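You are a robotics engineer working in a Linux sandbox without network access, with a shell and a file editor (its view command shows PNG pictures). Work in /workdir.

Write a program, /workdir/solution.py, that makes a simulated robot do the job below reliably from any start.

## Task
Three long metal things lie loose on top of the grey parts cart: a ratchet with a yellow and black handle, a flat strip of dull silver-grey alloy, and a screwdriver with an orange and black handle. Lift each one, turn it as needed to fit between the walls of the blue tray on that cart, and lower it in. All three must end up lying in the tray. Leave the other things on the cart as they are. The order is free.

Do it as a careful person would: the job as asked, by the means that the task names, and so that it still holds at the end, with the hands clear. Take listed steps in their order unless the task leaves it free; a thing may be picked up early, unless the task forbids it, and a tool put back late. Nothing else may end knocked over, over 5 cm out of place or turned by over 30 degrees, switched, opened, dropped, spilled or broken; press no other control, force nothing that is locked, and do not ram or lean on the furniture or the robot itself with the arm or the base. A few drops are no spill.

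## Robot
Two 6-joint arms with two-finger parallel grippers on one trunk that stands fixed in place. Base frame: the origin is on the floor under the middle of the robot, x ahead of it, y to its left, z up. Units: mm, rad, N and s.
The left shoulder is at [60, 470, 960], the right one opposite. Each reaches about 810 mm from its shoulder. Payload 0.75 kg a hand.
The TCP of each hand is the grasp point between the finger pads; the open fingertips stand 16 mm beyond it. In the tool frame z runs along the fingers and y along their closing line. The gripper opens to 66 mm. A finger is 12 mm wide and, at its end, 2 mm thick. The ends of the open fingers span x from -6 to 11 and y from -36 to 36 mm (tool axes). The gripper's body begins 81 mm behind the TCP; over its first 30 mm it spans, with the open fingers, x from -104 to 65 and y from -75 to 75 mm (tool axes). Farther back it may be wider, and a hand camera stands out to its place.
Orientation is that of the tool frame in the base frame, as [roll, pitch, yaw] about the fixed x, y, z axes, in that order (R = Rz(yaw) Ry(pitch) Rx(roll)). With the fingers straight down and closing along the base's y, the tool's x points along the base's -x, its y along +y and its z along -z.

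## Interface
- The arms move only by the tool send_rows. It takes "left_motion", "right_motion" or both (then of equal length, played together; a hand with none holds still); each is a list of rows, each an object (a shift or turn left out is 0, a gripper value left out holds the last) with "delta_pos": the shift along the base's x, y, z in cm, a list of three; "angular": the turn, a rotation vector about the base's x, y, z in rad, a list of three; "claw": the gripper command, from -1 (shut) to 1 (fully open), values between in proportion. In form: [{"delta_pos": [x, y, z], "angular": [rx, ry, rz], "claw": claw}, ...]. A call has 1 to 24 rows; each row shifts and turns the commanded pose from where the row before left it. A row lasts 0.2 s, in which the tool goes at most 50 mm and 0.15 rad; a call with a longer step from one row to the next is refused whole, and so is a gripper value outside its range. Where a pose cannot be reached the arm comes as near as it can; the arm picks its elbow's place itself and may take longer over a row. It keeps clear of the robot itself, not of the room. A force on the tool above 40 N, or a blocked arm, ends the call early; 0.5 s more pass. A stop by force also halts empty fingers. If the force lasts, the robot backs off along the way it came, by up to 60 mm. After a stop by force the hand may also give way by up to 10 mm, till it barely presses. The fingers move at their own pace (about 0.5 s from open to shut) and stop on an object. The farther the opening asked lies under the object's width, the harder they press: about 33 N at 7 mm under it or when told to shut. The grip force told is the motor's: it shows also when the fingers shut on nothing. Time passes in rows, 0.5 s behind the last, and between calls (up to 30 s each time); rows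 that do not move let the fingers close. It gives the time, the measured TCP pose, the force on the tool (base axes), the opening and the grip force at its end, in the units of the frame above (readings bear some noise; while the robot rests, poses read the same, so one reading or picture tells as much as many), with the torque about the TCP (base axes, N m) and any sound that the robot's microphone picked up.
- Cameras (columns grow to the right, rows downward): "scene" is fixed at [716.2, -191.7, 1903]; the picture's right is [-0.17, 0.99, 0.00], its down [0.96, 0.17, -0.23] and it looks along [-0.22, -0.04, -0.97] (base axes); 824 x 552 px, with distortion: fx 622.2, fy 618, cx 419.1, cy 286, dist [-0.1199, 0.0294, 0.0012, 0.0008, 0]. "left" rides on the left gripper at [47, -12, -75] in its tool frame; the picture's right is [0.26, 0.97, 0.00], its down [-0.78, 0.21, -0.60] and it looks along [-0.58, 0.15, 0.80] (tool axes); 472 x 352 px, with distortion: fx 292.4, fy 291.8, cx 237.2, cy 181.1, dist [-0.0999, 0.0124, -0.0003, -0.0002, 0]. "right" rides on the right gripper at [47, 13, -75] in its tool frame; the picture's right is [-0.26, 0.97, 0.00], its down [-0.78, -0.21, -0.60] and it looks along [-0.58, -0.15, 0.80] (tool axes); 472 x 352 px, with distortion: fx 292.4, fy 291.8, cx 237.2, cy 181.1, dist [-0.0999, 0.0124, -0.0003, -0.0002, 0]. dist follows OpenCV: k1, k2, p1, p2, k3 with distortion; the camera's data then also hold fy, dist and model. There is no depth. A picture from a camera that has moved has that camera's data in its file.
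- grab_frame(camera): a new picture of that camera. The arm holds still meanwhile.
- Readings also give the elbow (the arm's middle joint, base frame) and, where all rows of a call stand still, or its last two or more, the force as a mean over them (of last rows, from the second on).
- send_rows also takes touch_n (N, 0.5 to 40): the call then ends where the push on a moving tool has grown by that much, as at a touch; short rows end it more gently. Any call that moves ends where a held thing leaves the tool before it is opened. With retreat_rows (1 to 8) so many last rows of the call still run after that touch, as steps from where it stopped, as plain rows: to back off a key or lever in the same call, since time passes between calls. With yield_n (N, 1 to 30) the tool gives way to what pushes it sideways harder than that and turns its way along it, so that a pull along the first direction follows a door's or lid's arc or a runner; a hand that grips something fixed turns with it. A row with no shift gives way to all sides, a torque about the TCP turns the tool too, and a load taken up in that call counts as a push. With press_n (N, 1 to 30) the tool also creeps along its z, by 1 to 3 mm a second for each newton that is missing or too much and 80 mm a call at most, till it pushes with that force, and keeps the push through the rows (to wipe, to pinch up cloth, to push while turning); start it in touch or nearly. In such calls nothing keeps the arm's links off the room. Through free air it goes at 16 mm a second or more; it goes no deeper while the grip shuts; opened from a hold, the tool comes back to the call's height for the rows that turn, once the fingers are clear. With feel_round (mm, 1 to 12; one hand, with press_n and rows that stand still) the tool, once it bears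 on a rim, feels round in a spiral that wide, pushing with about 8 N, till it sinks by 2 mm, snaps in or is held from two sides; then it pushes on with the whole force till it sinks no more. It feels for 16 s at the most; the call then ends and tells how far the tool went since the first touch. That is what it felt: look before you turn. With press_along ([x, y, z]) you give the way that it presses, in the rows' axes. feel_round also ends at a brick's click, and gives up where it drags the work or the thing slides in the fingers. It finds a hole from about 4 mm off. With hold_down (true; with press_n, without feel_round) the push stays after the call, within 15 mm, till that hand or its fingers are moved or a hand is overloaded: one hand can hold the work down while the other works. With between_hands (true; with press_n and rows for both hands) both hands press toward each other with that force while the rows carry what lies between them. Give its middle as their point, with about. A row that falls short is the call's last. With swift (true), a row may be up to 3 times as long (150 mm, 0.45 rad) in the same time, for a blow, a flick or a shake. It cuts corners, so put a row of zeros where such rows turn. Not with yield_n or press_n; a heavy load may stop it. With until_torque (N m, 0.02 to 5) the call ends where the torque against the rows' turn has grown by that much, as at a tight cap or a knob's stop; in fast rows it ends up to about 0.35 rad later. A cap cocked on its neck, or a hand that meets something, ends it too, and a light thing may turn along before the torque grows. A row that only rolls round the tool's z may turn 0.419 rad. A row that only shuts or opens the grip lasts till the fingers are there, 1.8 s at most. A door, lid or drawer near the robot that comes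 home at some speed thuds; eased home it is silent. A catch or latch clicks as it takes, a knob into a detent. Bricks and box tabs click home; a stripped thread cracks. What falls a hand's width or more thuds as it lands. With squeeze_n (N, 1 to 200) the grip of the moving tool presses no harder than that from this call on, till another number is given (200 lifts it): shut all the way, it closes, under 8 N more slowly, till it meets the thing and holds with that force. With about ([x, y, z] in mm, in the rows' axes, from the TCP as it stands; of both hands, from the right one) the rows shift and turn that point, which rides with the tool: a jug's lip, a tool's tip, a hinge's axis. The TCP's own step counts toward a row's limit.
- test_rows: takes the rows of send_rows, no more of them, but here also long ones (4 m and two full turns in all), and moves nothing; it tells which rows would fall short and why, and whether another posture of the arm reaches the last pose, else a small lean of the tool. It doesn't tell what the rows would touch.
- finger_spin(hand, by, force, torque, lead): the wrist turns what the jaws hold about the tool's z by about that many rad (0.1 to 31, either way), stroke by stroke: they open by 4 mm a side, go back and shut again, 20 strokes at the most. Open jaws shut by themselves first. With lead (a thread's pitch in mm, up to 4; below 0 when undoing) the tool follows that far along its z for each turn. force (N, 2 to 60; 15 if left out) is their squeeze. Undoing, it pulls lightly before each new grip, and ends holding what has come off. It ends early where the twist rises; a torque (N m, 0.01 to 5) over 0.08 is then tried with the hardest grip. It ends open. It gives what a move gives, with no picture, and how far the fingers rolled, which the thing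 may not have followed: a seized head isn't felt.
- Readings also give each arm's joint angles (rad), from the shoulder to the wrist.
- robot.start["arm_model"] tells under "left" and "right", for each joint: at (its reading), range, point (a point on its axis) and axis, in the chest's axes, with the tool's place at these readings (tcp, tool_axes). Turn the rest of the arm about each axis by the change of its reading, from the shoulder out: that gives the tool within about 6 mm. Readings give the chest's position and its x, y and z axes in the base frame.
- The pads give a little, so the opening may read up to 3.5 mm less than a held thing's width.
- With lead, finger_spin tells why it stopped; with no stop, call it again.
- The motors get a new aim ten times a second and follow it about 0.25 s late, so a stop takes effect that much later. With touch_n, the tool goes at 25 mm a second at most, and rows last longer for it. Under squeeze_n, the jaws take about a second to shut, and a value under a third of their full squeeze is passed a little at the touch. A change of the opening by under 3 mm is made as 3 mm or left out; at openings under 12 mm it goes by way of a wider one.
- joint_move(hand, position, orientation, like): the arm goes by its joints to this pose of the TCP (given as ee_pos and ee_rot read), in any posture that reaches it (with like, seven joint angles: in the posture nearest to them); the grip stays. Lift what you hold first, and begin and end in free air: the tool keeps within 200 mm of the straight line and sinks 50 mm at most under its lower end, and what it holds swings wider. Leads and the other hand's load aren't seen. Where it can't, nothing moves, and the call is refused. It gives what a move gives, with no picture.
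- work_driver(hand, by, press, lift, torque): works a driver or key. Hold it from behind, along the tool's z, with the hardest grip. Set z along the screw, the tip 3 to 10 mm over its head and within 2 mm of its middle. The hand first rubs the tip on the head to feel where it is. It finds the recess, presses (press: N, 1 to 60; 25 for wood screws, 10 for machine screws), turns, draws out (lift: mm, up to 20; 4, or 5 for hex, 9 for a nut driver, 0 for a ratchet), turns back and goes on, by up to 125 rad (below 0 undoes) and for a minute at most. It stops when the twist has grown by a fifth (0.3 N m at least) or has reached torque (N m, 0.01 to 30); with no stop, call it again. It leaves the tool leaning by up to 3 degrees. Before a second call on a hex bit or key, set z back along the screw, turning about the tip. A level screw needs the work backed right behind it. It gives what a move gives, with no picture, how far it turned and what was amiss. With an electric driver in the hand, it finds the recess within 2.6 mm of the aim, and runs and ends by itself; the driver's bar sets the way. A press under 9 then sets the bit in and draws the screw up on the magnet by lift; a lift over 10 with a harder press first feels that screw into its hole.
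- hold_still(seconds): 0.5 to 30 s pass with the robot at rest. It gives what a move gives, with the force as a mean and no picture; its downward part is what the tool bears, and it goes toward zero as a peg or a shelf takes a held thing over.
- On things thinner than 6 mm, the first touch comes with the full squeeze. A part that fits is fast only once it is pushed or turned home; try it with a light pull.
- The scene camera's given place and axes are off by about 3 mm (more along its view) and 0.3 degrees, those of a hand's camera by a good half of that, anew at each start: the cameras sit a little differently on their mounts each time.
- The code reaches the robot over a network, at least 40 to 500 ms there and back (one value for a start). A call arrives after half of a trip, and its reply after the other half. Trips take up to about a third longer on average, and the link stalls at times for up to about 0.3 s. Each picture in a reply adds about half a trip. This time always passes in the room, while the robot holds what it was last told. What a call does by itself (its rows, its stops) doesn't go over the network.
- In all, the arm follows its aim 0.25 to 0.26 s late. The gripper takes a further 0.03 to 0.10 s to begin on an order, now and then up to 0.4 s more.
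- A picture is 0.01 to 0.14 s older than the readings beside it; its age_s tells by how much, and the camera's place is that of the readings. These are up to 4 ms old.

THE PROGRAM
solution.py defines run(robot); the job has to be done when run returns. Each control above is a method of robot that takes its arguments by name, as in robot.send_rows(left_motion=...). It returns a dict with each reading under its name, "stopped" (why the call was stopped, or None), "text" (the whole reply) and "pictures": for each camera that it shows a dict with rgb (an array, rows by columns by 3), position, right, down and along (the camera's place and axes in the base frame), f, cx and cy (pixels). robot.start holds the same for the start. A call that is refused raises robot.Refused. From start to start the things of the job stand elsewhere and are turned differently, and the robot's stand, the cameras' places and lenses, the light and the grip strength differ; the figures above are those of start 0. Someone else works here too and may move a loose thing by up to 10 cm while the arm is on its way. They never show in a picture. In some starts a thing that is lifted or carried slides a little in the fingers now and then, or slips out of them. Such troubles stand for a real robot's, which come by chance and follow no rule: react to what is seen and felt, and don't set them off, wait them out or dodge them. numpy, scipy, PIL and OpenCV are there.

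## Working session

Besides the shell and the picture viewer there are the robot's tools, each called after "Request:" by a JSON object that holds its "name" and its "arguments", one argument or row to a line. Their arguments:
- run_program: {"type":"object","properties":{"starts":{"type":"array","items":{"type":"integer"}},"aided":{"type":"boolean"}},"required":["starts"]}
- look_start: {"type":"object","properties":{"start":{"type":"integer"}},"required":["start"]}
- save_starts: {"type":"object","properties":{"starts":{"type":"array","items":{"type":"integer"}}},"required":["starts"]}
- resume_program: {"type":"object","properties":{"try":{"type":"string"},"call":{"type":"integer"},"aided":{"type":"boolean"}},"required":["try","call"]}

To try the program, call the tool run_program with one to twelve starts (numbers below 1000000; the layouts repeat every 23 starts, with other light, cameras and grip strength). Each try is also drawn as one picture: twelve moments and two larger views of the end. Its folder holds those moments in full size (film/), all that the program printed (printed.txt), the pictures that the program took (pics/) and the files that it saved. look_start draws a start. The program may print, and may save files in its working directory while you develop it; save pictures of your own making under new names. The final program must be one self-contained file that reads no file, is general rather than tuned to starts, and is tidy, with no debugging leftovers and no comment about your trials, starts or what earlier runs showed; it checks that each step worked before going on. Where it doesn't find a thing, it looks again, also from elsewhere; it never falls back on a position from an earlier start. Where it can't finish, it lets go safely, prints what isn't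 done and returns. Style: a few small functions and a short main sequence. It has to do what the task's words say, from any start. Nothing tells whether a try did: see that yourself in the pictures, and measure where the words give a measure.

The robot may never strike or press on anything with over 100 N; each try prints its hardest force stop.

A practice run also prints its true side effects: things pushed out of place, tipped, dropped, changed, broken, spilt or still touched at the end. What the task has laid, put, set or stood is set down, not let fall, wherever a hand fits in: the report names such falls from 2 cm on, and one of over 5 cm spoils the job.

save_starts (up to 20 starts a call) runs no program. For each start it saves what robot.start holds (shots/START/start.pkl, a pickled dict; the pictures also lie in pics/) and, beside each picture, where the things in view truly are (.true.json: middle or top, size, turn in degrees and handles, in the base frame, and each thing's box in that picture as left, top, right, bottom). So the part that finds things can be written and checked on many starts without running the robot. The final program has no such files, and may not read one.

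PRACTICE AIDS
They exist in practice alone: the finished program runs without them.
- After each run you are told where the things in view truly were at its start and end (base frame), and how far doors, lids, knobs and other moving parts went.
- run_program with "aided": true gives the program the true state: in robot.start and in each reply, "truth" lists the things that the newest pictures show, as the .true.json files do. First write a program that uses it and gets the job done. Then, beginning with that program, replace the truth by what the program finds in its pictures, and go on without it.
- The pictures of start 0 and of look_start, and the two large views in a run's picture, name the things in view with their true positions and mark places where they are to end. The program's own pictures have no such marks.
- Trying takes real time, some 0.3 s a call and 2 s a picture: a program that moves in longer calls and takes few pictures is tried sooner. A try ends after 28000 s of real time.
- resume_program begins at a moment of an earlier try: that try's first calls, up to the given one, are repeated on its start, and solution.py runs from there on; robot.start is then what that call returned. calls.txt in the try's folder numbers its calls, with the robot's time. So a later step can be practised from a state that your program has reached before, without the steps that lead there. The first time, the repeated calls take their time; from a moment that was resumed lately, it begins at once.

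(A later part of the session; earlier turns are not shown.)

```bash
cd /workdir; for d in $(ls -d runs/* | tail -2); do cat $d/printed.txt | sed 's/  */ /g'| cut -c1-230; done
```

```text
== ratchet -40 22
STOP None time: 11.2
left_ee_pos: [303.7, 420.4, 1061.5]
left_ee_rot: [-3.135, -0.007, -3.14]
left_force: [12.1, -3.2, 3.9]
left_moment: [0.03, -0.35, 0.04]
left_finger_gap: 66.0
left_finger_force: 0.0
left_joi
 at [ 2.3 -8. 69.2] [ 3.6 1.1 -1.6] read [-2.4 -1.3 69.6] [0.3 0.7 0.3] cmd [ 0. 0. 75.] 0.01
 at [-4.2 2.5 22. ] [-0.1 2.1 0. ] read [-9.9 4.2 21.1] [-2.7 1.5 2.1] cmd [-2.4 6.5 50.4] 0.04
 at [-0.5 2.3 21.1] [-0.2 0.3 0.1] read [-5.7 3.4 19.9] [-2.8 -0.4 2.4] cmd [ 1.9 4.1 48.5] 0.04
 at [ 0.8 -3.1 12.6] [-0.2 -0.8 -0.4] read [-4.3 0.1 10.1] [-2.8 -1.7 2.4] cmd [ 2.8 0.9 27.5] 0.08
 at [ 1.8 -2.5 9.8] [-0.2 -1.7 -1.1] read [-2.4 -0.2 7.8] [-2.8 -2.4 2.4] cmd [2.1 3. 8.8] 0.07
 gap 0.0 20.8
 up 0.0 [ 2.1 -3.1 64. ] [(0, [788.0, 821.0])]
== ratchet -8 22
 at [-3.4 -2.9 75.9] [-0.6 -1.5 -2.3] read [-4.6 -4.4 77.5] [-2.6 -0.8 4.2] cmd [-4.1 -2.6 72.1] 0.5
 at [-3.7 0.8 41.5] [ 0. 0.1 -0.5] read [-5.2 -1.3 43.5] [-1.8 0.7 6.2] cmd [-1.4 -0.5 41. ] 0.44
 at [-1.2 0.6 19.5] [-0.1 0.5 0.3] read [-3.3 -1.7 22.2] [-1.8 1.1 6.9] cmd [ 2.2 -1.6 19.5] 0.41
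 at [ 1. -0.6 5.4] [ 0.2 -0.2 -0.2] read [ 2.1 -3. 5.2] [-1.9 -0.1 6.7] cmd [ 3.3 -2.6 0.1] 0.42
 at [ 1.2 -0.1 1.7] [ 0.3 -0.4 -0.4] read [ 2.7 -3. -1.1] [-2. -0.7 6.8] cmd [ 2.2 -2.5 -11.3] 0.44
 gap 22.3 28.7
 up 22.3 [-7.5 -1. 45.6] [(26, [787.0, 905.0])]
== ratchet 25 22
 at [ 3.3 -3.2 75.4] [-0.4 -1. 1.7] read [ 1.1 -5.2 78.4] [-2.3 -0.4 8. ] cmd [ 1.5 -4.5 72.1] 0.48
 at [ 3.2 -0.3 41.6] [ 0. -0.8 -0.8] read [-4.3 -4.2 47.8] [-1.9 0.3 6.3] cmd [-2.4 -2.7 41.7] 0.48
 at [ 3.2 0.3 17.8] [ 0.1 0.2 -0. ] read [-7.4 -3.8 24.6] [-1.9 1.3 7.1] cmd [-6. -3.5 20.2] 0.4
 at [ 2.9 -2.2 1.4] [ 0.4 0.3 -0.2] read [-10.1 -6.2 8. ] [-1.9 1.4 7.1] cmd [-9.5 -4.8 2.5] 0.33
 at [ 0.2 -1.4 -5.6] [ 0.3 -0.2 0. ] read [-14.1 -5.2 0.1] [-2.1 0.8 7.1] cmd [-12.8 -3.3 -5. ] 0.28
 gap 14.6 29.4
 up 14.6 [-7.3 -1.3 47.9] [(1, [843.0, 878.0])]
== ratchet 50 22
 at [-2.1 1.4 76.7] [-0.5 -0.8 0.9] read [-12.8 -2.8 88. ] [-2.4 0.7 7.9] cmd [-12.8 -3.2 81.2] 0.48
 at [-0.6 -0.8 46. ] [0.3 0.3 0.2] read [-12.7 -4.9 56.3] [-1.7 1.7 7. ] cmd [-11.3 -5.5 49.5] 0.39
 at [ 1. -2.6 22.8] [ 0.2 -0.1 -0. ] read [-11.9 -6.4 31.8] [-2. 1.2 6.5] cmd [-11.4 -5.6 23.5] 0.34
 at [-0.2 -1.6 2.3] [ 0.4 0.2 -0.4] read [-13.7 -5.8 8.5] [-1.9 1.1 6.4] cmd [-13.1 -4.1 0.7] 0.28
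 at [ 1.4 -1.2 -5.6] [0.2 0.2 0.4] read [-13.2 -4.8 -0.3] [-2.2 1. 6.8] cmd [-13.3 -2.8 -7.7] 0.25
 gap 14.6 29.4
 up 14.6 [-5.1 1.4 48.5] [(22, [783.0, 889.0])]
== screwdriver -60 0
 at [ -8.2 -29.8 98.9] [-1.5 -2.5 0.5] read [ 6. -36.4 79.2] [-0.8 -3.2 7.3] cmd [ 4.6 -35.4 72.8] 0.26
 at [-7.8 -2.4 42.2] [-0.9 0. -0.8] read [11.8 -8.3 23. ] [-0.2 -0.8 6.6] cmd [ 9.8 -4.3 19.3] 0.24
 at [-1.7 6. 20.1] [ 0.5 -0.1 -0.1] read [18.7 -1.6 4. ] [ 1. -0.6 7.1] cmd [17.4 -0.6 -2.8] 0.27
 at [ 0.5 8.6 15. ] [ 2.4 0.1 -0. ] read [19.9 1.4 0. ] [ 2.8 -0.4 7.1] cmd [ 20. -6.2 -23. ] 0.25
STOP stopped in row 5 (right hand): the force on the tool passed its limit at 40 N (the readings are from after the stop); the commanded pose is now the measured one time: 134.8
left_ee_pos: [303.3, 420.4, 1061.4]
left_ee_rot: [-3.137, -0.007, -3.14]
left_force: [-0.6, 1.2, -0.4]
left_moment: [-0.1, 0.04, -0.01]
left_finger_gap: 66.0
left_finger_force: 0.0
left_jo
 at [ 0.1 9.2 14.9] [ 2.3 0.1 -0.2] read [19.7 1.9 0.1] [ 2.9 -0.3 7.1] cmd [19.7 1.9 0.1] 0.24
 gap 31.0 29.1
 up 31.0 [ 0.9 7.7 79.4] [(6, [852.0, 886.0])]
== screwdriver -35 0
 at [16.1 4.8 68.6] [ 0.1 -2.9 1.8] read [18.9 0.4 68.4] [ 1.4 -0.5 7.6] cmd [20.3 -3.3 60.4] 0.44
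 at [ 2.9 -1.3 46.4] [ 0.2 -0.2 -0.3] read [ 5.7 -4.5 46.5] [1.3 1.8 5.6] cmd [ 3.7 -9.4 37.4] 0.43
 at [-0. -2.3 17.7] [ 0. 0.7 -0.5] read [ 0.7 -5.1 18.6] [1.3 2.2 5.6] cmd [-0.2 -7.9 11.2] 0.44
 at [-1.3 1.3 2.9] [ 0.9 0.7 -0.3] read [-0.4 -0.8 4.5] [1.5 1.8 6.3] cmd [-0.9 -5.1 -6.5] 0.41
 at [-1. 2.7 -1.7] [ 0.8 0. -1.4] read [-0.4 1.2 -0.1] [1.5 1.2 6.4] cmd [ 0.3 -6.2 -15.5] 0.54
 gap 30.1 28.9
 up 29.8 [-2.2 -6.8 49.8] [(18, [836.0, 877.0])]
== screwdriver -10 0
 at [-2.6 6. 84.2] [ 1.5 -1.7 1.6] read [ 0.2 4.1 85.3] [1.5 1. 7.5] cmd [ 2.5 1.2 76.1] 0.46
 at [ 1.1 -1.1 44.1] [0.2 0.2 0.4] read [ 2.4 -2.4 45.2] [0.2 2.5 6.2] cmd [ 4. -4.7 36.8] 0.47
 at [ 1.9 1.2 20. ] [0.1 0.4 0. ] read [ 2.3 -0.2 21.5] [-0.3 2.5 5.6] cmd [ 1.9 -3.8 12.8] 0.41
 at [-1.3 3.1 6.1] [2. 0.4 0.2] read [-0.9 2. 7.4] [0.7 2.2 5.7] cmd [-0.7 -5.3 -7.1] 0.4
 at [-0.9 4.8 0.5] [1.8 0.6 0. ] read [-0.6 3.7 2.2] [0.4 1.7 6. ] cmd [ 0.6 -8.6 -19.2] 0.4
 gap 25.1 28.8
 up 25.1 [ -1.7 -11.3 47. ] [(16, [834.0, 874.0])]
== strip 0 15
 at [ 1.6 -2.1 79.8] [ 1. -1.9 3.4] read [-2.5 0.8 77.6] [-0.6 -0.2 0. ] cmd [ 0. 0. 75.] 0.86
 at [-1.2 -2.3 40. ] [-0.8 0.3 -0. ] read [-5.5 -1.6 38.4] [-2.2 2.2 -3.5] cmd [-2.5 1.3 40.2] 0.85
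 at [ 1.4 1.1 24.2] [ 0.7 -0.6 0.1] read [-3.4 1.2 22.8] [-1.2 1.2 -3.5] cmd [-1.9 3. 20.2] 0.8
 at [ 2.1 -0. 3.4] [ 0.8 -0.4 -0.5] read [-4.3 -1.1 2.5] [-1.3 1.6 -3.9] cmd [-4.1 1.2 -3.9] 0.76
 at [ 3.6 -2.5 -1. ] [ 0.7 -0.4 -0.2] read [-3.7 -3.8 -1.7] [-2.2 1.4 -3.6] cmd [ -6.5 1. -13.2] 0.79
 gap 31.5 32.7
 up 31.2 [-7.7 -5.8 40.9] [(4, [830.0, 847.0])]
== strip -25 15
 at [-3.5 -2.6 77.2] [-0.1 0.2 0.2] read [-7.2 3.6 74.1] [-3.8 1.9 -3.4] cmd [-4.6 4.4 75. ] 0.81
 at [ 1.1 2.5 49.4] [-0.2 -0.6 0.2] read [-3.3 5.6 46.5] [-3.7 1.4 -3.4] cmd [-2. 4.7 42.7] 0.7
 at [-0.1 1.4 18. ] [ 0.3 -0.3 0. ] read [-5.4 1.6 17.4] [-3.3 1.5 -3.7] cmd [-4.3 0.5 13.6] 0.71
 at [ 0.3 -0.4 2.5] [-0. 0.5 -0. ] read [-5.3 -1.7 1.3] [-3.5 1.9 -3.9] cmd [-4.8 -2.1 -4.3] 0.73
 at [ 2.7 -1.9 -0.9] [ 0.6 -0.3 0.3] read [-3.1 -3.2 -1.3] [-3.4 1.1 -3.6] cmd [ -5.3 -2.1 -12.8] 0.74
 gap 31.5 32.6
 up 31.2 [-7.6 -8. 43. ] [(5, [831.0, 850.0])]
== strip -45 25
 at [ 1.9 -3.5 83.2] [ 0. -0.2 -0.5] read [-3.4 4.7 78. ] [-5. 1.1 -4.3] cmd [-3.6 5.6 74.9] 0.76
 at [-0.9 1.4 43.2] [-0. -0.6 0.3] read [-7. 4.3 39.7] [-4.8 1.1 -3.6] cmd [-6.3 5.8 36.6] 0.69
 at [-2.6 2.6 18.5] [-0.3 -0.2 0. ] read [-8.7 2. 16.4] [-5. 1.6 -3.5] cmd [-6.3 2.4 13.6] 0.67
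 at [ 1.5 -0.6 1.2] [ 0. 0.2 -0.6] read [-5.4 -3.4 -0.2] [-4.4 1.9 -4. ] cmd [-4.5 -1.8 -4.6] 0.66
 at [ 3.4 -0.8 0.9] [-0.5 -0.4 -0.3] read [-3.4 -3.5 -1.4] [-4.4 1.2 -3.6] cmd [ -6.2 -1.7 -11.8] 0.75
 gap 31.9 32.7
 up 31.3 [-7.6 -7.7 47.3] [(5, [833.0, 852.0])]
== strip -65 10
 at [-5.4 -3.3 78.7] [-0. -0.7 0.5] read [-7. 4.1 76.1] [-4.5 1. -3.1] cmd [-4.6 3.7 73.1] 0.73
 at [-0.1 -1. 43.5] [-0.6 -0.4 -0. ] read [-1.8 3. 41.7] [-4.8 1.6 -3.6] cmd [-0. 4. 39.1] 0.67
 at [ 0.1 2.1 18.6] [-1. -0.5 -0.9] read [-1.6 2.4 18.5] [-4.3 1.9 -4. ] cmd [-0.7 3.3 15.7] 0.66
 at [ 0.1 1.2 -0.2] [-0.6 0.4 -0.2] read [-3.7 -0.8 -0.4] [-3.1 2.4 -3.4] cmd [-1.8 0.1 -2.8] 0.74
 at [ 0.9 1.3 -0.8] [-0.5 -0.3 0.7] read [-1.9 -0.2 -1.3] [-2.5 1.7 -2.5] cmd [-2.2 -1.3 -8.5] 0.74
 gap 31.5 32.6
 up 31.2 [-8.1 -5.9 48.7] [(3, [837.0, 855.0])]
```

```bash
cd /workdir && ls -la && cat vision.py && cat arm.py && cat lab2.py
```

```text
total 3448
drwxr-xr-x  6 agent agent    4096 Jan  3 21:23 .
drwxr-xr-x 22 root  root     4096 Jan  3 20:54 ..
-rw-r--r--  1 agent agent    4516 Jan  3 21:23 arm.py
-rw-r--r--  1 agent agent    2380 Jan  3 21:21 cal.py
-rw-r--r--  1 agent agent     744 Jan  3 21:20 data.py
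-rw-r--r--  1 agent agent     501 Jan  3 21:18 dr.py
-rw-r--r--  1 agent agent     502 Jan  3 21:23 lab2.py
-rw-r--r--  1 agent agent    2237 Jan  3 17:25 lablib.py
-rw-r--r--  1 agent agent    1404 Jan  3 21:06 ov.py
drwxr-xr-x  2 agent agent    4096 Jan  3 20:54 pics
-rw-r--r--  1 agent agent    1787 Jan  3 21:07 prof.py
-rw-r--r--  1 agent agent 1579320 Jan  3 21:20 r.png
-rw-r--r--  1 agent agent 1806713 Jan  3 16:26 r2.png
-rw-r--r--  1 agent agent     533 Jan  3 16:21 reach.py
-rw-r--r--  1 agent agent    1935 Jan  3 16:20 rect.py
drwxr-xr-x  9 agent agent    4096 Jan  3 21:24 runs
-rw-r--r--  1 agent agent    1412 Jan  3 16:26 shape.py
drwxr-xr-x 25 agent agent    4096 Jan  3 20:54 shots
-rw-r--r--  1 agent agent     826 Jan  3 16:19 show.py
-rw-r--r--  1 agent agent   19298 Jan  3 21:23 solution.py
drwxr-xr-x  3 agent agent    4096 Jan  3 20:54 start0
-rw-r--r--  1 agent agent     633 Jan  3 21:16 t2.py
-rw-r--r--  1 agent agent     731 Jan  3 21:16 t3.py
-rw-r--r--  1 agent agent     247 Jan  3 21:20 t4.py
-rw-r--r--  1 agent agent    1455 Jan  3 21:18 th.py
-rw-r--r--  1 agent agent    1191 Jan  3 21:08 tv.py
-rw-r--r--  1 agent agent   12609 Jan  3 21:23 vision.py
"""Puts the ratchet, the alloy strip and the screwdriver into the blue tray on the parts cart.

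The scene camera maps the cart. A search over grasps and lanes of the tray finds what the arms
can reach without touching a wall. The hand camera corrects the soft arm at each pick and place.
Units are mm and rad; a pose is a 4 x 4 matrix in the base frame.
"""
import itertools
from collections import namedtuple

import cv2
import numpy as np
from scipy.ndimage import gaussian_filter1d
from scipy.spatial.transform import Rotation

# ---------------------------------------------------------------- poses


def pose(position=(0, 0, 0), turn=(0, 0, 0)):
    """The pose with this position and this rotation vector."""
    matrix = np.eye(4)
    matrix[:3, :3] = Rotation.from_rotvec(turn).as_matrix()
    matrix[:3, 3] = position
    return matrix


def apply(matrix, points):
    return np.asarray(points) @ np.swapaxes(matrix[..., :3, :3], -1, -2) + matrix[..., None, :3, 3]


def heading(matrix):
    return np.arctan2(matrix[1, 0], matrix[0, 0])


inv, norm = np.linalg.inv, np.linalg.norm

# ---------------------------------------------------------------- shapes

TOP = 788  # height of the cart's top


def slab(half_x, half_y, heights, radius=0.5):
    """The corners of an upright box with rounded sides."""
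    angle = np.linspace(0, np.pi / 2, 4)
    return np.array([(sx * (half_x - radius + radius * np.cos(a)), sy * (half_y - radius + radius * np.sin(a)), z)
                     for sx in (-1, 1) for sy in (-1, 1) for a in angle for z in heights])


def rod(profile, flatness=1.0, squareness=2.0):
    """Points on a round body along x, given as (x, radius) pairs."""
    angle = np.linspace(0, 2 * np.pi, 16, endpoint=False)
    ring = np.c_[np.cos(angle), np.sin(angle)]
    ring /= norm(ring, squareness, axis=1, keepdims=True)
    return np.array([(x, r * y, flatness * r * z) for x, r in profile for y, z in ring])


# A body's x runs along it, and its origin rests that high over the cart's top. Its parts are
# convex, each with the cue by which its outline stands out in a picture.
Body = namedtuple('Body', 'rest parts')
BODIES = {
    'cart': Body(0, [('dark', slab(293, 213, [32])), ('edge', slab(300, 220, [32]))]),
    'tray': Body(0, [('blue', np.vstack([slab(130, 90, [44], 12), slab(128.5, 88.5, [2], 12)]))]),
    'strip': Body(7, [('bright', slab(109, 14.7, [6.5]))]),
    'ratchet': Body(12, [
        ('yellow', rod([(-99.5, 6), (-96, 12), (-89, 15), (-78, 15)], 0.82, 3)),
        ('dark', rod([(-78, 15), (-45, 15), (-20, 11.5)], 0.82, 3)),
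        ('yellow', rod([(-20, 11.5), (-5, 12.3), (2, 11), (5, 8)], 0.82, 3)),
        ('edge', rod([(5, 7.3), (68, 7.3)], 0.6)),
        ('edge', slab(17, 17, [-5, 5], 17) + (83, 0, 0))]),
    'screwdriver': Body(15, [
        ('orange', rod([(-102, 7), (-98, 14), (-91, 17), (-80, 17)], 0.9)),
        ('dark', rod([(-80, 17), (-50, 16.5), (-22, 12.3)], 0.9)),
        ('orange', rod([(-22, 12.3), (-9, 13.5), (-2, 12), (2, 8)], 0.9)),
        ('edge', rod([(2, 2.8), (102, 2.8)]))]),
}
THINGS = ('strip', 'ratchet', 'screwdriver')

# ---------------------------------------------------------------- seeing


class View:
    """A picture with its camera, and for each cue the direction of its edges as complex numbers."""

    def __init__(self, picture):
        self.picture = picture
        self.eye = np.asarray(picture['position'], float)
        self.axes = np.array([picture['right'], picture['down'], picture['along']], float)
        smooth = cv2.GaussianBlur(np.asarray(picture['rgb'], np.float32), (0, 0), 0.8)
        r, g, b = (smooth + 12).transpose(2, 0, 1)
        light = cv2.GaussianBlur(np.maximum(r, b), (0, 0), 4)
        planes = {'bright': r, 'dark': -np.maximum(r, b), 'blue': np.maximum(b - 1.15 * r, 0),
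                  'yellow': np.maximum(1.6 * g - b - 0.75 * r, 0), 'orange': np.maximum(1.2 * r - 1.6 * g + 0.3 * b, 0)}
        self.edges = {}
        for cue, plane in planes.items():
            slope = (cv2.Sobel(plane, -1, 1, 0) + 1j * cv2.Sobel(plane, -1, 0, 1)) / 8
            self.edges[cue] = slope / np.hypot(cv2.dilate(abs(slope), np.ones((3, 3))), 0.025 * light)
        self.edges['edge'] = 0.7 * self.edges['bright'] ** 2
        self.visible = np.ones(r.shape, np.uint8)

    def project(self, points):
        """Pixels as column + i row; nan for what is far out of view."""
        x, y, z = np.moveaxis((points - self.eye) @ self.axes.T, -1, 0)
        z = np.where(z > 0.65 * np.hypot(x, y), z, np.nan)
        x, y, lens = x / z, y / z, self.picture
        k1, k2, p1, p2, k3 = lens.get('dist', np.zeros(5))
        rr = x * x + y * y
        gain = 1 + k1 * rr + k2 * rr ** 2 + k3 * rr ** 3
        column = lens['cx'] + lens['f'] * (x * gain + 2 * p1 * x * y + p2 * (rr + 2 * x * x))
        row = lens['cy'] + lens.get('fy', lens['f']) * (y * gain + 2 * p2 * x * y + p1 * (rr + 2 * y * y))
        return column + 1j * row

    def outline(self, points, spacing=3):
        """Samples of a convex part's outline: their places, pixels and inward normals."""
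        rays = points - self.eye
        flat = (rays[:, :2] / np.maximum(-rays[:, 2:], 1)).astype(np.float32)
        ring = points[cv2.convexHull(flat, returnPoints=False)[:, 0]]
        ring = np.vstack([ring, ring[:1]])
        way = np.r_[0, np.cumsum(np.linalg.norm(np.diff(ring, axis=0), axis=1))]
        dense = np.stack([np.interp(np.arange(0, way[-1], 0.5), way, c) for c in ring.T], 1)
        pixels = self.project(dense)
        steps = np.nan_to_num(np.diff(pixels))
        keep = 1 + np.flatnonzero(np.diff(np.cumsum(abs(steps)) // spacing))
        return dense[keep], pixels[keep], -1j * steps[keep] / abs(steps[keep])

    def cover(self, points, margin):
        """A mask that is 0 where a convex part, grown by margin pixels, hides what is behind it."""
        share = np.linspace(0, 0.5, 8)[:, None, None, None]
        pixels = self.project(points[:, None] * share + points * (1 - share)).ravel()
        pixels = pixels[np.isfinite(pixels)]
        mask = np.ones_like(self.visible)
        if len(pixels):
            cv2.fillConvexPoly(mask, cv2.convexHull(np.c_[pixels.real, pixels.imag].astype(np.int32)), 0)
        return (cv2.erode if margin > 0 else cv2.dilate)(mask, np.ones((2 * abs(margin) + 1,) * 2))

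    def outlines(self, poses):
        """Yields name, cue and outline samples of each part, as far as nothing hides them."""
        parts = [(name, cue, apply(place, points)) for name, place in poses.items()
                 for cue, points in BODIES[name].parts]
        free = self.visible.copy()
        for name, cue, points in sorted(parts, key=lambda p: (p[0] not in THINGS, norm(p[2].mean(0) - self.eye))):
            spots, pixels, normals = self.outline(points)
            seen = sample(free, pixels[None])[0] > 0 if len(spots) else []
            if any(seen):
                yield name, cue, spots[seen], pixels[seen], normals[seen]
            if name in THINGS:
                free &= self.cover(points, -2)


def facing(cue, normals):
    """The cue 'edge' doubles its angles, so that it matches whichever side is the brighter."""
    return normals ** 2 if cue == 'edge' else normals


def sample(image, pixels):
    """An image's values at these pixels, 0 outside it."""
    if np.iscomplexobj(image):
        return sample(image.real, pixels) + 1j * sample(image.imag, pixels)
    return cv2.remap(np.ascontiguousarray(image), pixels.real.astype(np.float32),
                     pixels.imag.astype(np.float32), cv2.INTER_LINEAR)


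def slide_onto_peaks(slopes, profiles, offsets):
    """The likeliest vector v for which each offset slopes @ v lies on a peak of its profile.

    Runs mean shift, coarse to fine, from many guesses at once. Returns v and the values met.
    """
    each = np.arange(len(slopes))
    nearest = lambda moves: np.rint(2 * (moves @ slopes.T - offsets[0])).astype(int).clip(0, len(offsets) - 1)
    products = (slopes[:, :, None] * slopes[:, None]).reshape(-1, 36)
    moves = np.random.default_rng(0).normal(size=(40 + len(offsets), 6))
    for blur in np.r_[np.geomspace(offsets[-1] / 6, 1, 12), 1, 1, 1]:
        density, moment = (gaussian_filter1d(profiles ** 3 * factor, 2 * blur, mode='constant') + 1e-9
                           for factor in (1, offsets))
        density[:, [0, -1]] = moment[:, [0, -1]] = 1e-9
        index = nearest(moves)
        trust = 0.1 / blur ** 2 / (density[each, index] + 0.03)
        normal = ((trust * density[each, index]) @ products).reshape(-1, 6, 6) + np.eye(6)
        moves = np.linalg.solve(normal, ((trust * moment[each, index]) @ slopes)[..., None])[..., 0]
    worth = 0.1 * np.log(density[each, nearest(moves)] + 0.03).sum(1) - 0.5 * (moves ** 2).sum(1)
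    best = moves[worth.argmax()]
    return best, profiles[each, nearest(best)]


def fit(view, poses, pivot, spread, reach=12):
    """Moves the bodies together, about the pivot's axes, until their outlines lie on the edges seen.

    spread holds the likely size of the three shifts and three turns, reach is in pixels.
    Returns that motion and, for each body, how well its visible outline matches (0 to 1).
    """
    spread = np.asarray(spread, float)
    motion = lambda v: pivot @ pose(*np.split(v * spread, 2)) @ inv(pivot)
    offsets = np.arange(-reach, reach + 0.1, 0.5)
    owners, slopes, profiles = [], [], []
    for name, cue, spots, pixels, normals in view.outlines(poses):
        edges = sample(view.edges[cue] * view.visible, pixels[:, None] + normals[:, None] * offsets)
        moved = np.stack([view.project(apply(motion(v), spots)) for v in 0.01 * np.eye(6)], 1)
        profiles += list((edges / facing(cue, normals[:, None])).real)
        slopes += list(np.nan_to_num((moved - pixels[:, None]) / normals[:, None]).real / 0.01)
        owners += [name] * len(spots)
    if not owners:
        return np.eye(4), dict.fromkeys(poses, 0.0)
    best, match = slide_onto_peaks(np.array(slopes), np.maximum(profiles, 0), offsets)
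    owned = {name: match[np.array(owners) == name] for name in poses}
    return motion(best), {name: values.sum() / max(20, len(values)) for name, values in owned.items()}


def from_above(view, frame, half_size, scale=2.5):
    """The view of the same camera turned straight down, cut to a rectangle on the cart's top."""
    right, down = frame[:3, 0], -frame[:3, 1]
    along, across = np.meshgrid(*(np.arange(-h, h, scale) for h in half_size))
    points = frame[:3, 3] + along[..., None] * right + across[..., None] * down
    pixels = np.nan_to_num(view.project(points))
    rows, columns = view.visible.shape
    rgb = sample(view.picture['rgb'], pixels.real.clip(0, columns - 1) + 1j * pixels.imag.clip(0, rows - 1))
    offset = (view.eye - points[0, 0]) / scale
    above = View({'rgb': rgb, 'position': view.eye, 'right': right, 'down': down, 'along': (0, 0, -1),
                  'f': offset[2], 'cx': offset @ right, 'cy': offset @ down})
    above.visible = sample(view.visible, pixels)
    return above, points


def find(view, name, frame, half_size, turn_step=0.05):
    """Searches a rectangle for a body that lies level. Returns its pose and how well it matches."""
    height = np.array([0, 0, BODIES[name].rest])
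    above, points = from_above(view, pose(height) @ frame, half_size)
    middle = above.project(frame[:3, 3] + height)
    peaks = []
    for yaw in np.arange(0, np.pi * (1 if name in ('cart', 'tray', 'strip') else 2), turn_step):
        guess = pose(frame[:3, 3] + height, (0, 0, yaw))
        total = 0
        for cue, part in BODIES[name].parts:
            _, pixels, normals = above.outline(apply(guess, part), 1)
            half = int(abs(pixels - middle).max()) + 3
            pixels = np.rint(pixels - middle + half * (1 + 1j))
            stencil = np.zeros((2 * half + 1,) * 2, np.complex64)
            np.add.at(stencil, (pixels.imag.astype(int), pixels.real.astype(int)), facing(cue, normals))
            edges = above.edges[cue] * above.visible
            total += sum(cv2.filter2D(f(edges), -1, f(stencil), borderType=cv2.BORDER_CONSTANT)
                         for f in (np.real, np.imag))
        total = cv2.GaussianBlur(total, (0, 0), 0.7)
        peaks.append((total.max(), pose(points.reshape(-1, 3)[total.argmax()], (0, 0, yaw))))
    found = []
    for _, guess in sorted(peaks, key=lambda peak: -peak[0])[:4]:
        motion, match = fit(view, {name: guess}, guess, (3, 3, 0, 0, 0, 0.02), 6)
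        found.append((motion @ guess, match[name]))
    return max(found, key=lambda result: result[1])


# ---------------------------------------------------------------- arms

SHOULDERS = {'left': np.array([60.0, 470, 960]), 'right': np.array([60.0, -470, 960])}
ARM_LENGTH = 606   # shoulder to wrist, stretched
HAND_LENGTH = 200  # wrist to TCP
FULL_GAP = 66
FINGER = np.array([(x, y, z) for z, xs, ys in ((16, (-4, 9), (0, 2)), (-20, (-13, 17), (2, 17)),
                                               (-42, (-19, 26), (4, 26)), (-65, (-22, 30), (6, 28)))
                   for x in xs for y in ys], float)
DOWNWARD = pose(turn=(0, np.pi, 0))


def wrist(tool):
    return tool[..., :3, 3] - HAND_LENGTH * tool[..., :3, 2]


def posture(side, tool):
    """For tool poses: the wrist's distance from the shoulder, the arm's bearing and the last joint's angle."""
    x, y, z = np.moveaxis(wrist(tool) - SHOULDERS[side], -1, 0)
    stretch, bearing = np.sqrt(x * x + y * y + z * z), np.arctan2(y, x)
    slope = np.arcsin(z / stretch) - np.arccos(np.minimum(stretch / ARM_LENGTH, 1))
    forearm = np.stack([np.cos(bearing), np.sin(bearing), np.tan(slope)], -1)
    twist = np.arctan2(-np.sum(forearm * tool[..., :3, 1], -1), -np.sum(forearm * tool[..., :3, 0], -1))
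    return stretch, bearing, twist


def turn_between(start, end):
    return Rotation.from_matrix(end[:3, :3] @ start[:3, :3].T).as_rotvec()


class Arm:
    """One arm, with what is known of its two errors: command to reading, and reading to the map."""

    def __init__(self, robot, side):
        self.robot, self.side, self.reply = robot, side, robot.start
        self.command = self.reading
        self.from_map = np.eye(4)

    @property
    def reading(self):
        turn = Rotation.from_euler('xyz', self.reply[self.side + '_ee_rot']).as_rotvec()
        return pose(self.reply[self.side + '_ee_pos'], turn)

    @property
    def tool(self):
        return inv(self.from_map) @ self.reading

    @property
    def gap(self):
        return self.reply[self.side + '_finger_gap']

    def send(self, rows, **options):
        self.reply = self.robot.send_rows(**{self.side + '_motion': rows}, **options)
        if self.reply['stopped'] or 'out of reach' in self.reply['text']:
            print('STOP', self.reply['stopped'], self.reply['text'][:200])
            self.command = self.reading
            return False
        return True

    def grip(self, gap, **options):
        return self.send([{'claw': 2 * gap / FULL_GAP - 1}, {'delta_pos': [0, 0, 0]}], **options)

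    def path(self, end, step):
        """Poses from the command to this one. The wrist goes straight and turns within its range."""
        start = self.command
        spin = sum(posture(self.side, end)[1:]) - sum(posture(self.side, start)[1:])
        lean = turn_between(start, pose(turn=(0, 0, -spin)) @ end)
        shift = wrist(end) - wrist(start)
        count = int((norm(shift) + 300 * (abs(spin) + norm(lean))) / step) + 1
        return [pose(wrist(start) + t * shift, (0, 0, t * spin)) @ pose(turn=t * lean) @ pose(-start[:3, 3])
                @ start @ pose((0, 0, HAND_LENGTH)) for t in np.linspace(0, 1, count + 1)]

    def drive(self, end, step):
        path = self.path(end, step)
        rows = [{'delta_pos': ((b - a)[:3, 3] / 10).tolist(), 'angular': turn_between(a, b).tolist()}
                for a, b in zip(path, path[1:])]
        self.command = end
        return all(self.send(rows[i:i + 24]) for i in range(0, len(rows), 24))

    def move(self, target, step=35):
        return self.drive(self.from_map @ target, step)

    def steer(self, target, step=8):
        """Moves by what is missing to the target, which makes up for the arm's sag."""
        wanted = self.from_map @ target
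        end = pose(turn=turn_between(self.reading, wanted)) @ self.command
        end[:3, 3] = (self.command + wanted - self.reading)[:3, 3]
        return self.drive(end, step)

    def look(self):
        view = View(self.robot.grab_frame(camera=self.side)['pictures'][self.side])
        for sign in (-1, 1):
            view.visible &= view.cover(apply(self.reading, (FINGER + (0, self.gap / 2, 0)) * (1, sign, 1)), 6)
        return view

    def locate(self, view, world, doubt):
        for scale in (doubt, 0.2):
            seen = {name: self.from_map @ place for name, place in world.items()}
            spread = scale * np.array([9, 9, 5, 0.04, 0.04, 0.03])
            motion, match = fit(view, seen, pose(self.reading[:3, 3]), spread, round(55 * scale))
            self.from_map = motion @ self.from_map
        return match


import pickle
np.set_printoptions(precision=1,suppress=True,linewidth=200)
N={'ratchet':'ratchet','parts tray':'tray','dull alloy trim strip':'strip','cross screwdriver':'screwdriver'}
def truth(t):
    T={}
    for x in t:
        if x['name'] in N:
            n=N[x['name']]; T[n]=pose([*x['centre'][:2],TOP+BODIES[n].rest],(0,0,np.radians(x['yaw']+(90 if n=='tray' else 0))))
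    return T
def rel(a,b):
    d=inv(a)@b; return f'{d[:3,3]} {np.degrees(Rotation.from_matrix(d[:3,:3]).as_rotvec())}'
```

```bash
cd /workdir && sed -n '/^def run/,$p' solution.py; cat tv.py show.py dr.py; ls runs runs/*
```

```text
def run(robot):
    A={h:Arm(robot,h) for h in SHOULDERS}; W=truth(robot.start['truth']); W['cart']=W['tray']@pose((0,-190,0),(0,0,-np.pi/2))
    for h,sg in (('left',1),('right',-1)): A[h].move(pose((300,420*sg,1060))@DOWNWARD)
    if W['tray'][1,3]>100: jobs=[('left','strip',s,0,p) for s,p in ((0,15),(-25,15),(-45,25),(-65,10))]
    else: jobs=[('right','ratchet',s,1,22) for s in (-40,-8,25,50)]+[('right','screwdriver',s,0,0) for s in (-60,-35,-10)]
    for h,n,s,flip,pitch in jobs:
        a=A[h]; print('==',n,s,pitch); pr=np.radians(pitch)
        hz=2+16*np.cos(pr)+9*np.sin(pr)-BODIES[n].rest
        F=W[n]@pose((s,0,hz),(0,0,np.pi*flip)); O=pose(turn=(0,-pr,0))@DOWNWARD; G=F@O
        up=lambda z:pose((0,0,z))@G
        a.grip(46); a.move(up(110)); a.move(up(75),15)
        for z,d in ((45,1),(20,.4),(0,.4),(-6,.4),(None,.4)):
            v=a.look(); m=a.locate(v,W,d); cv2.imwrite(f'x_{n}{s}_{z}.jpg',v.picture['rgb'][...,::-1])
            print('  at',rel(F,a.tool@inv(O)),'read',rel(F,a.reading@inv(O)),'cmd',(inv(F)@a.command)[:3,3],round(m[n],2))
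            if z is not None: a.steer(up(z))
        a.grip(0); print('  gap',a.gap,a.reply[h+'_finger_force'])
        c=a.command; a.drive(pose((0,0,80))@c,8)
        r=robot.grab_frame(camera=h); cv2.imwrite(f'x_{n}{s}_up.jpg',r['pictures'][h]['rgb'][...,::-1]); r=robot.grab_frame(camera='scene') if n not in truth(r['truth']) else r
        print('  up',a.gap,(inv(F)@a.tool)[:3,3],[(x['tilt'],x['foot_top_z']) for x in r['truth'] if N.get(x['name'])==n])
        a.drive(pose((0,0,4))@c,6); a.grip(46); a.drive(pose((0,0,100))@c,15)
        W.update(truth(robot.grab_frame(camera=h)['truth']))
import time, sys
from vision import *
from show import load
np.set_printoptions(precision=1,suppress=True,linewidth=200)
N={'ratchet':'ratchet','parts tray':'tray','dull alloy trim strip':'strip','cross screwdriver':'screwdriver'}
def truth(t):
    T={}
    for x in t:
        if x['name'] in N:
            n=N[x['name']]; T[n]=pose([*x['centre'][:2],TOP+BODIES[n].rest],(0,0,np.radians(x['yaw']+(90 if n=='tray' else 0))))
    if 'tray' in T: T['cart']=T['tray']@pose((0,-190,0),(0,0,-np.pi/2))
    return T
if __name__=='__main__':
  for i in range(23):
    s,t=load(i); T=truth(t); t0=time.time(); v=View(s['pictures']['scene'])
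    F={'cart':find(v,'cart',pose((600,0,TOP)),(550,600),.025)}; t1=time.time()
    for n in ('tray',)+THINGS: F[n]=find(v,n,F['cart'][0],(310,230))
    row=f'{i:2d} {t1-t0:.1f} {time.time()-t1:.1f}'
    C=T['tray']@inv(F['tray'][0] if F['tray'][0][:3,0]@T['tray'][:3,0]>0 else F['tray'][0]@pose(turn=(0,0,np.pi)))
    for n,(p,m) in F.items():
        d=inv(T[n])@(p if n=='tray' else C@p); a=np.degrees(heading(d)); a=(a+90)%180-90 if n in('cart','tray','strip') else a
        row+=f' |{n[:4]} {m:.2f} {d[0,3]:4.1f} {d[1,3]:4.1f} {a:4.1f}'
    print(row)
import pickle, json, numpy as np, cv2, sys
def load(i):
    s=pickle.load(open(f'shots/{i}/start.pkl','rb'))
    t=json.load(open(f'shots/{i}/pics/000_scene.true.json'))['things']
    return s,t
if __name__=='__main__':
    ims=[]
    for i in range(23):
        s,t=load(i)
        p=s['pictures']['scene']
        print(i,p['rgb'].shape,p['position'],p['along'],p['f'],s['left_ee_pos'],s['right_ee_pos'],s['chest position'])
        for x in t: print('    ',x['name'],x['centre'],x['size'],x['yaw'],x['tilt'],x['foot_top_z'],x.get('handles'))
        im=cv2.resize(p['rgb'][...,::-1].copy(),(824,552)); cv2.putText(im,str(i),(10,30),0,1,(0,255,255),2); ims.append(im)
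    ims.append(ims[0]*0)
    for k in range(4):
        a=ims[6*k:6*k+6]
        cv2.imwrite(f'm{k}.png',np.vstack([np.hstack(a[j:j+2]) for j in (0,2,4)]))
import numpy as np, cv2
def draw(S,v,poses,zoom=1,img=None,col=(0,255,0),crop=None,sp=4):
    im=img if img is not None else (255*(v.picture['rgb'][...,::-1]/255.)**.75).astype(np.uint8)
    if img is None or im.shape[0]==v.visible.shape[0]: im=cv2.resize(im,None,fx=zoom,fy=zoom,interpolation=cv2.INTER_CUBIC)
    for _,_,_,px,_ in v.outlines(poses):
        for q in px[::max(1,sp//3)]: cv2.circle(im,(int(((q.real+.5)*zoom-.5)*8),int(((q.imag+.5)*zoom-.5)*8)),7,col,-1,cv2.LINE_AA,3)
    return im
runs:
003_start4
004_start4
005_start10
005_start2
005_start20
006_start14
006_start3

runs/003_start4:
calls.txt
film.png
log.pkl
printed.txt
solution.py

runs/004_start4:
calls.txt
film.png
printed.txt
solution.py

runs/005_start10:
calls.txt
film.png
log.pkl
printed.txt
solution.py

runs/005_start2:
calls.txt
film.png
log.pkl
printed.txt
solution.py

runs/005_start20:
calls.txt
film.png
log.pkl
printed.txt
solution.py

runs/006_start14:
calls.txt
film
film.png
pics
printed.txt
solution.py
x_ratchet-40_-6.jpg
x_ratchet-40_0.jpg
x_ratchet-40_20.jpg
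x_ratchet-40_45.jpg
x_ratchet-40_None.jpg
x_ratchet-40_up.jpg
x_ratchet-8_-6.jpg
x_ratchet-8_0.jpg
x_ratchet-8_20.jpg
x_ratchet-8_45.jpg
x_ratchet-8_None.jpg
x_ratchet-8_up.jpg
x_ratchet25_-6.jpg
x_ratchet25_0.jpg
x_ratchet25_20.jpg
x_ratchet25_45.jpg
x_ratchet25_None.jpg
x_ratchet25_up.jpg
x_ratchet50_-6.jpg
x_ratchet50_0.jpg
x_ratchet50_20.jpg
x_ratchet50_45.jpg
x_ratchet50_None.jpg
x_ratchet50_up.jpg
x_screwdriver-10_-6.jpg
x_screwdriver-10_0.jpg
x_screwdriver-10_20.jpg
x_screwdriver-10_45.jpg
x_screwdriver-10_None.jpg
x_screwdriver-10_up.jpg
x_screwdriver-35_-6.jpg
x_screwdriver-35_0.jpg
x_screwdriver-35_20.jpg
x_screwdriver-35_45.jpg
x_screwdriver-35_None.jpg
x_screwdriver-35_up.jpg
x_screwdriver-60_-6.jpg
x_screwdriver-60_0.jpg
x_screwdriver-60_20.jpg
x_screwdriver-60_45.jpg
x_screwdriver-60_None.jpg
x_screwdriver-60_up.jpg

runs/006_start3:
calls.txt
film
film.png
pics
printed.txt
solution.py
x_strip-25_-6.jpg
x_strip-25_0.jpg
x_strip-25_20.jpg
x_strip-25_45.jpg
x_strip-25_None.jpg
x_strip-25_up.jpg
x_strip-45_-6.jpg
x_strip-45_0.jpg
x_strip-45_20.jpg
x_strip-45_45.jpg
x_strip-45_None.jpg
x_strip-45_up.jpg
x_strip-65_-6.jpg
x_strip-65_0.jpg
x_strip-65_20.jpg
x_strip-65_45.jpg
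x_strip-65_None.jpg
x_strip-65_up.jpg
x_strip0_-6.jpg
x_strip0_0.jpg
x_strip0_20.jpg
x_strip0_45.jpg
x_strip0_None.jpg
x_strip0_up.jpg
```

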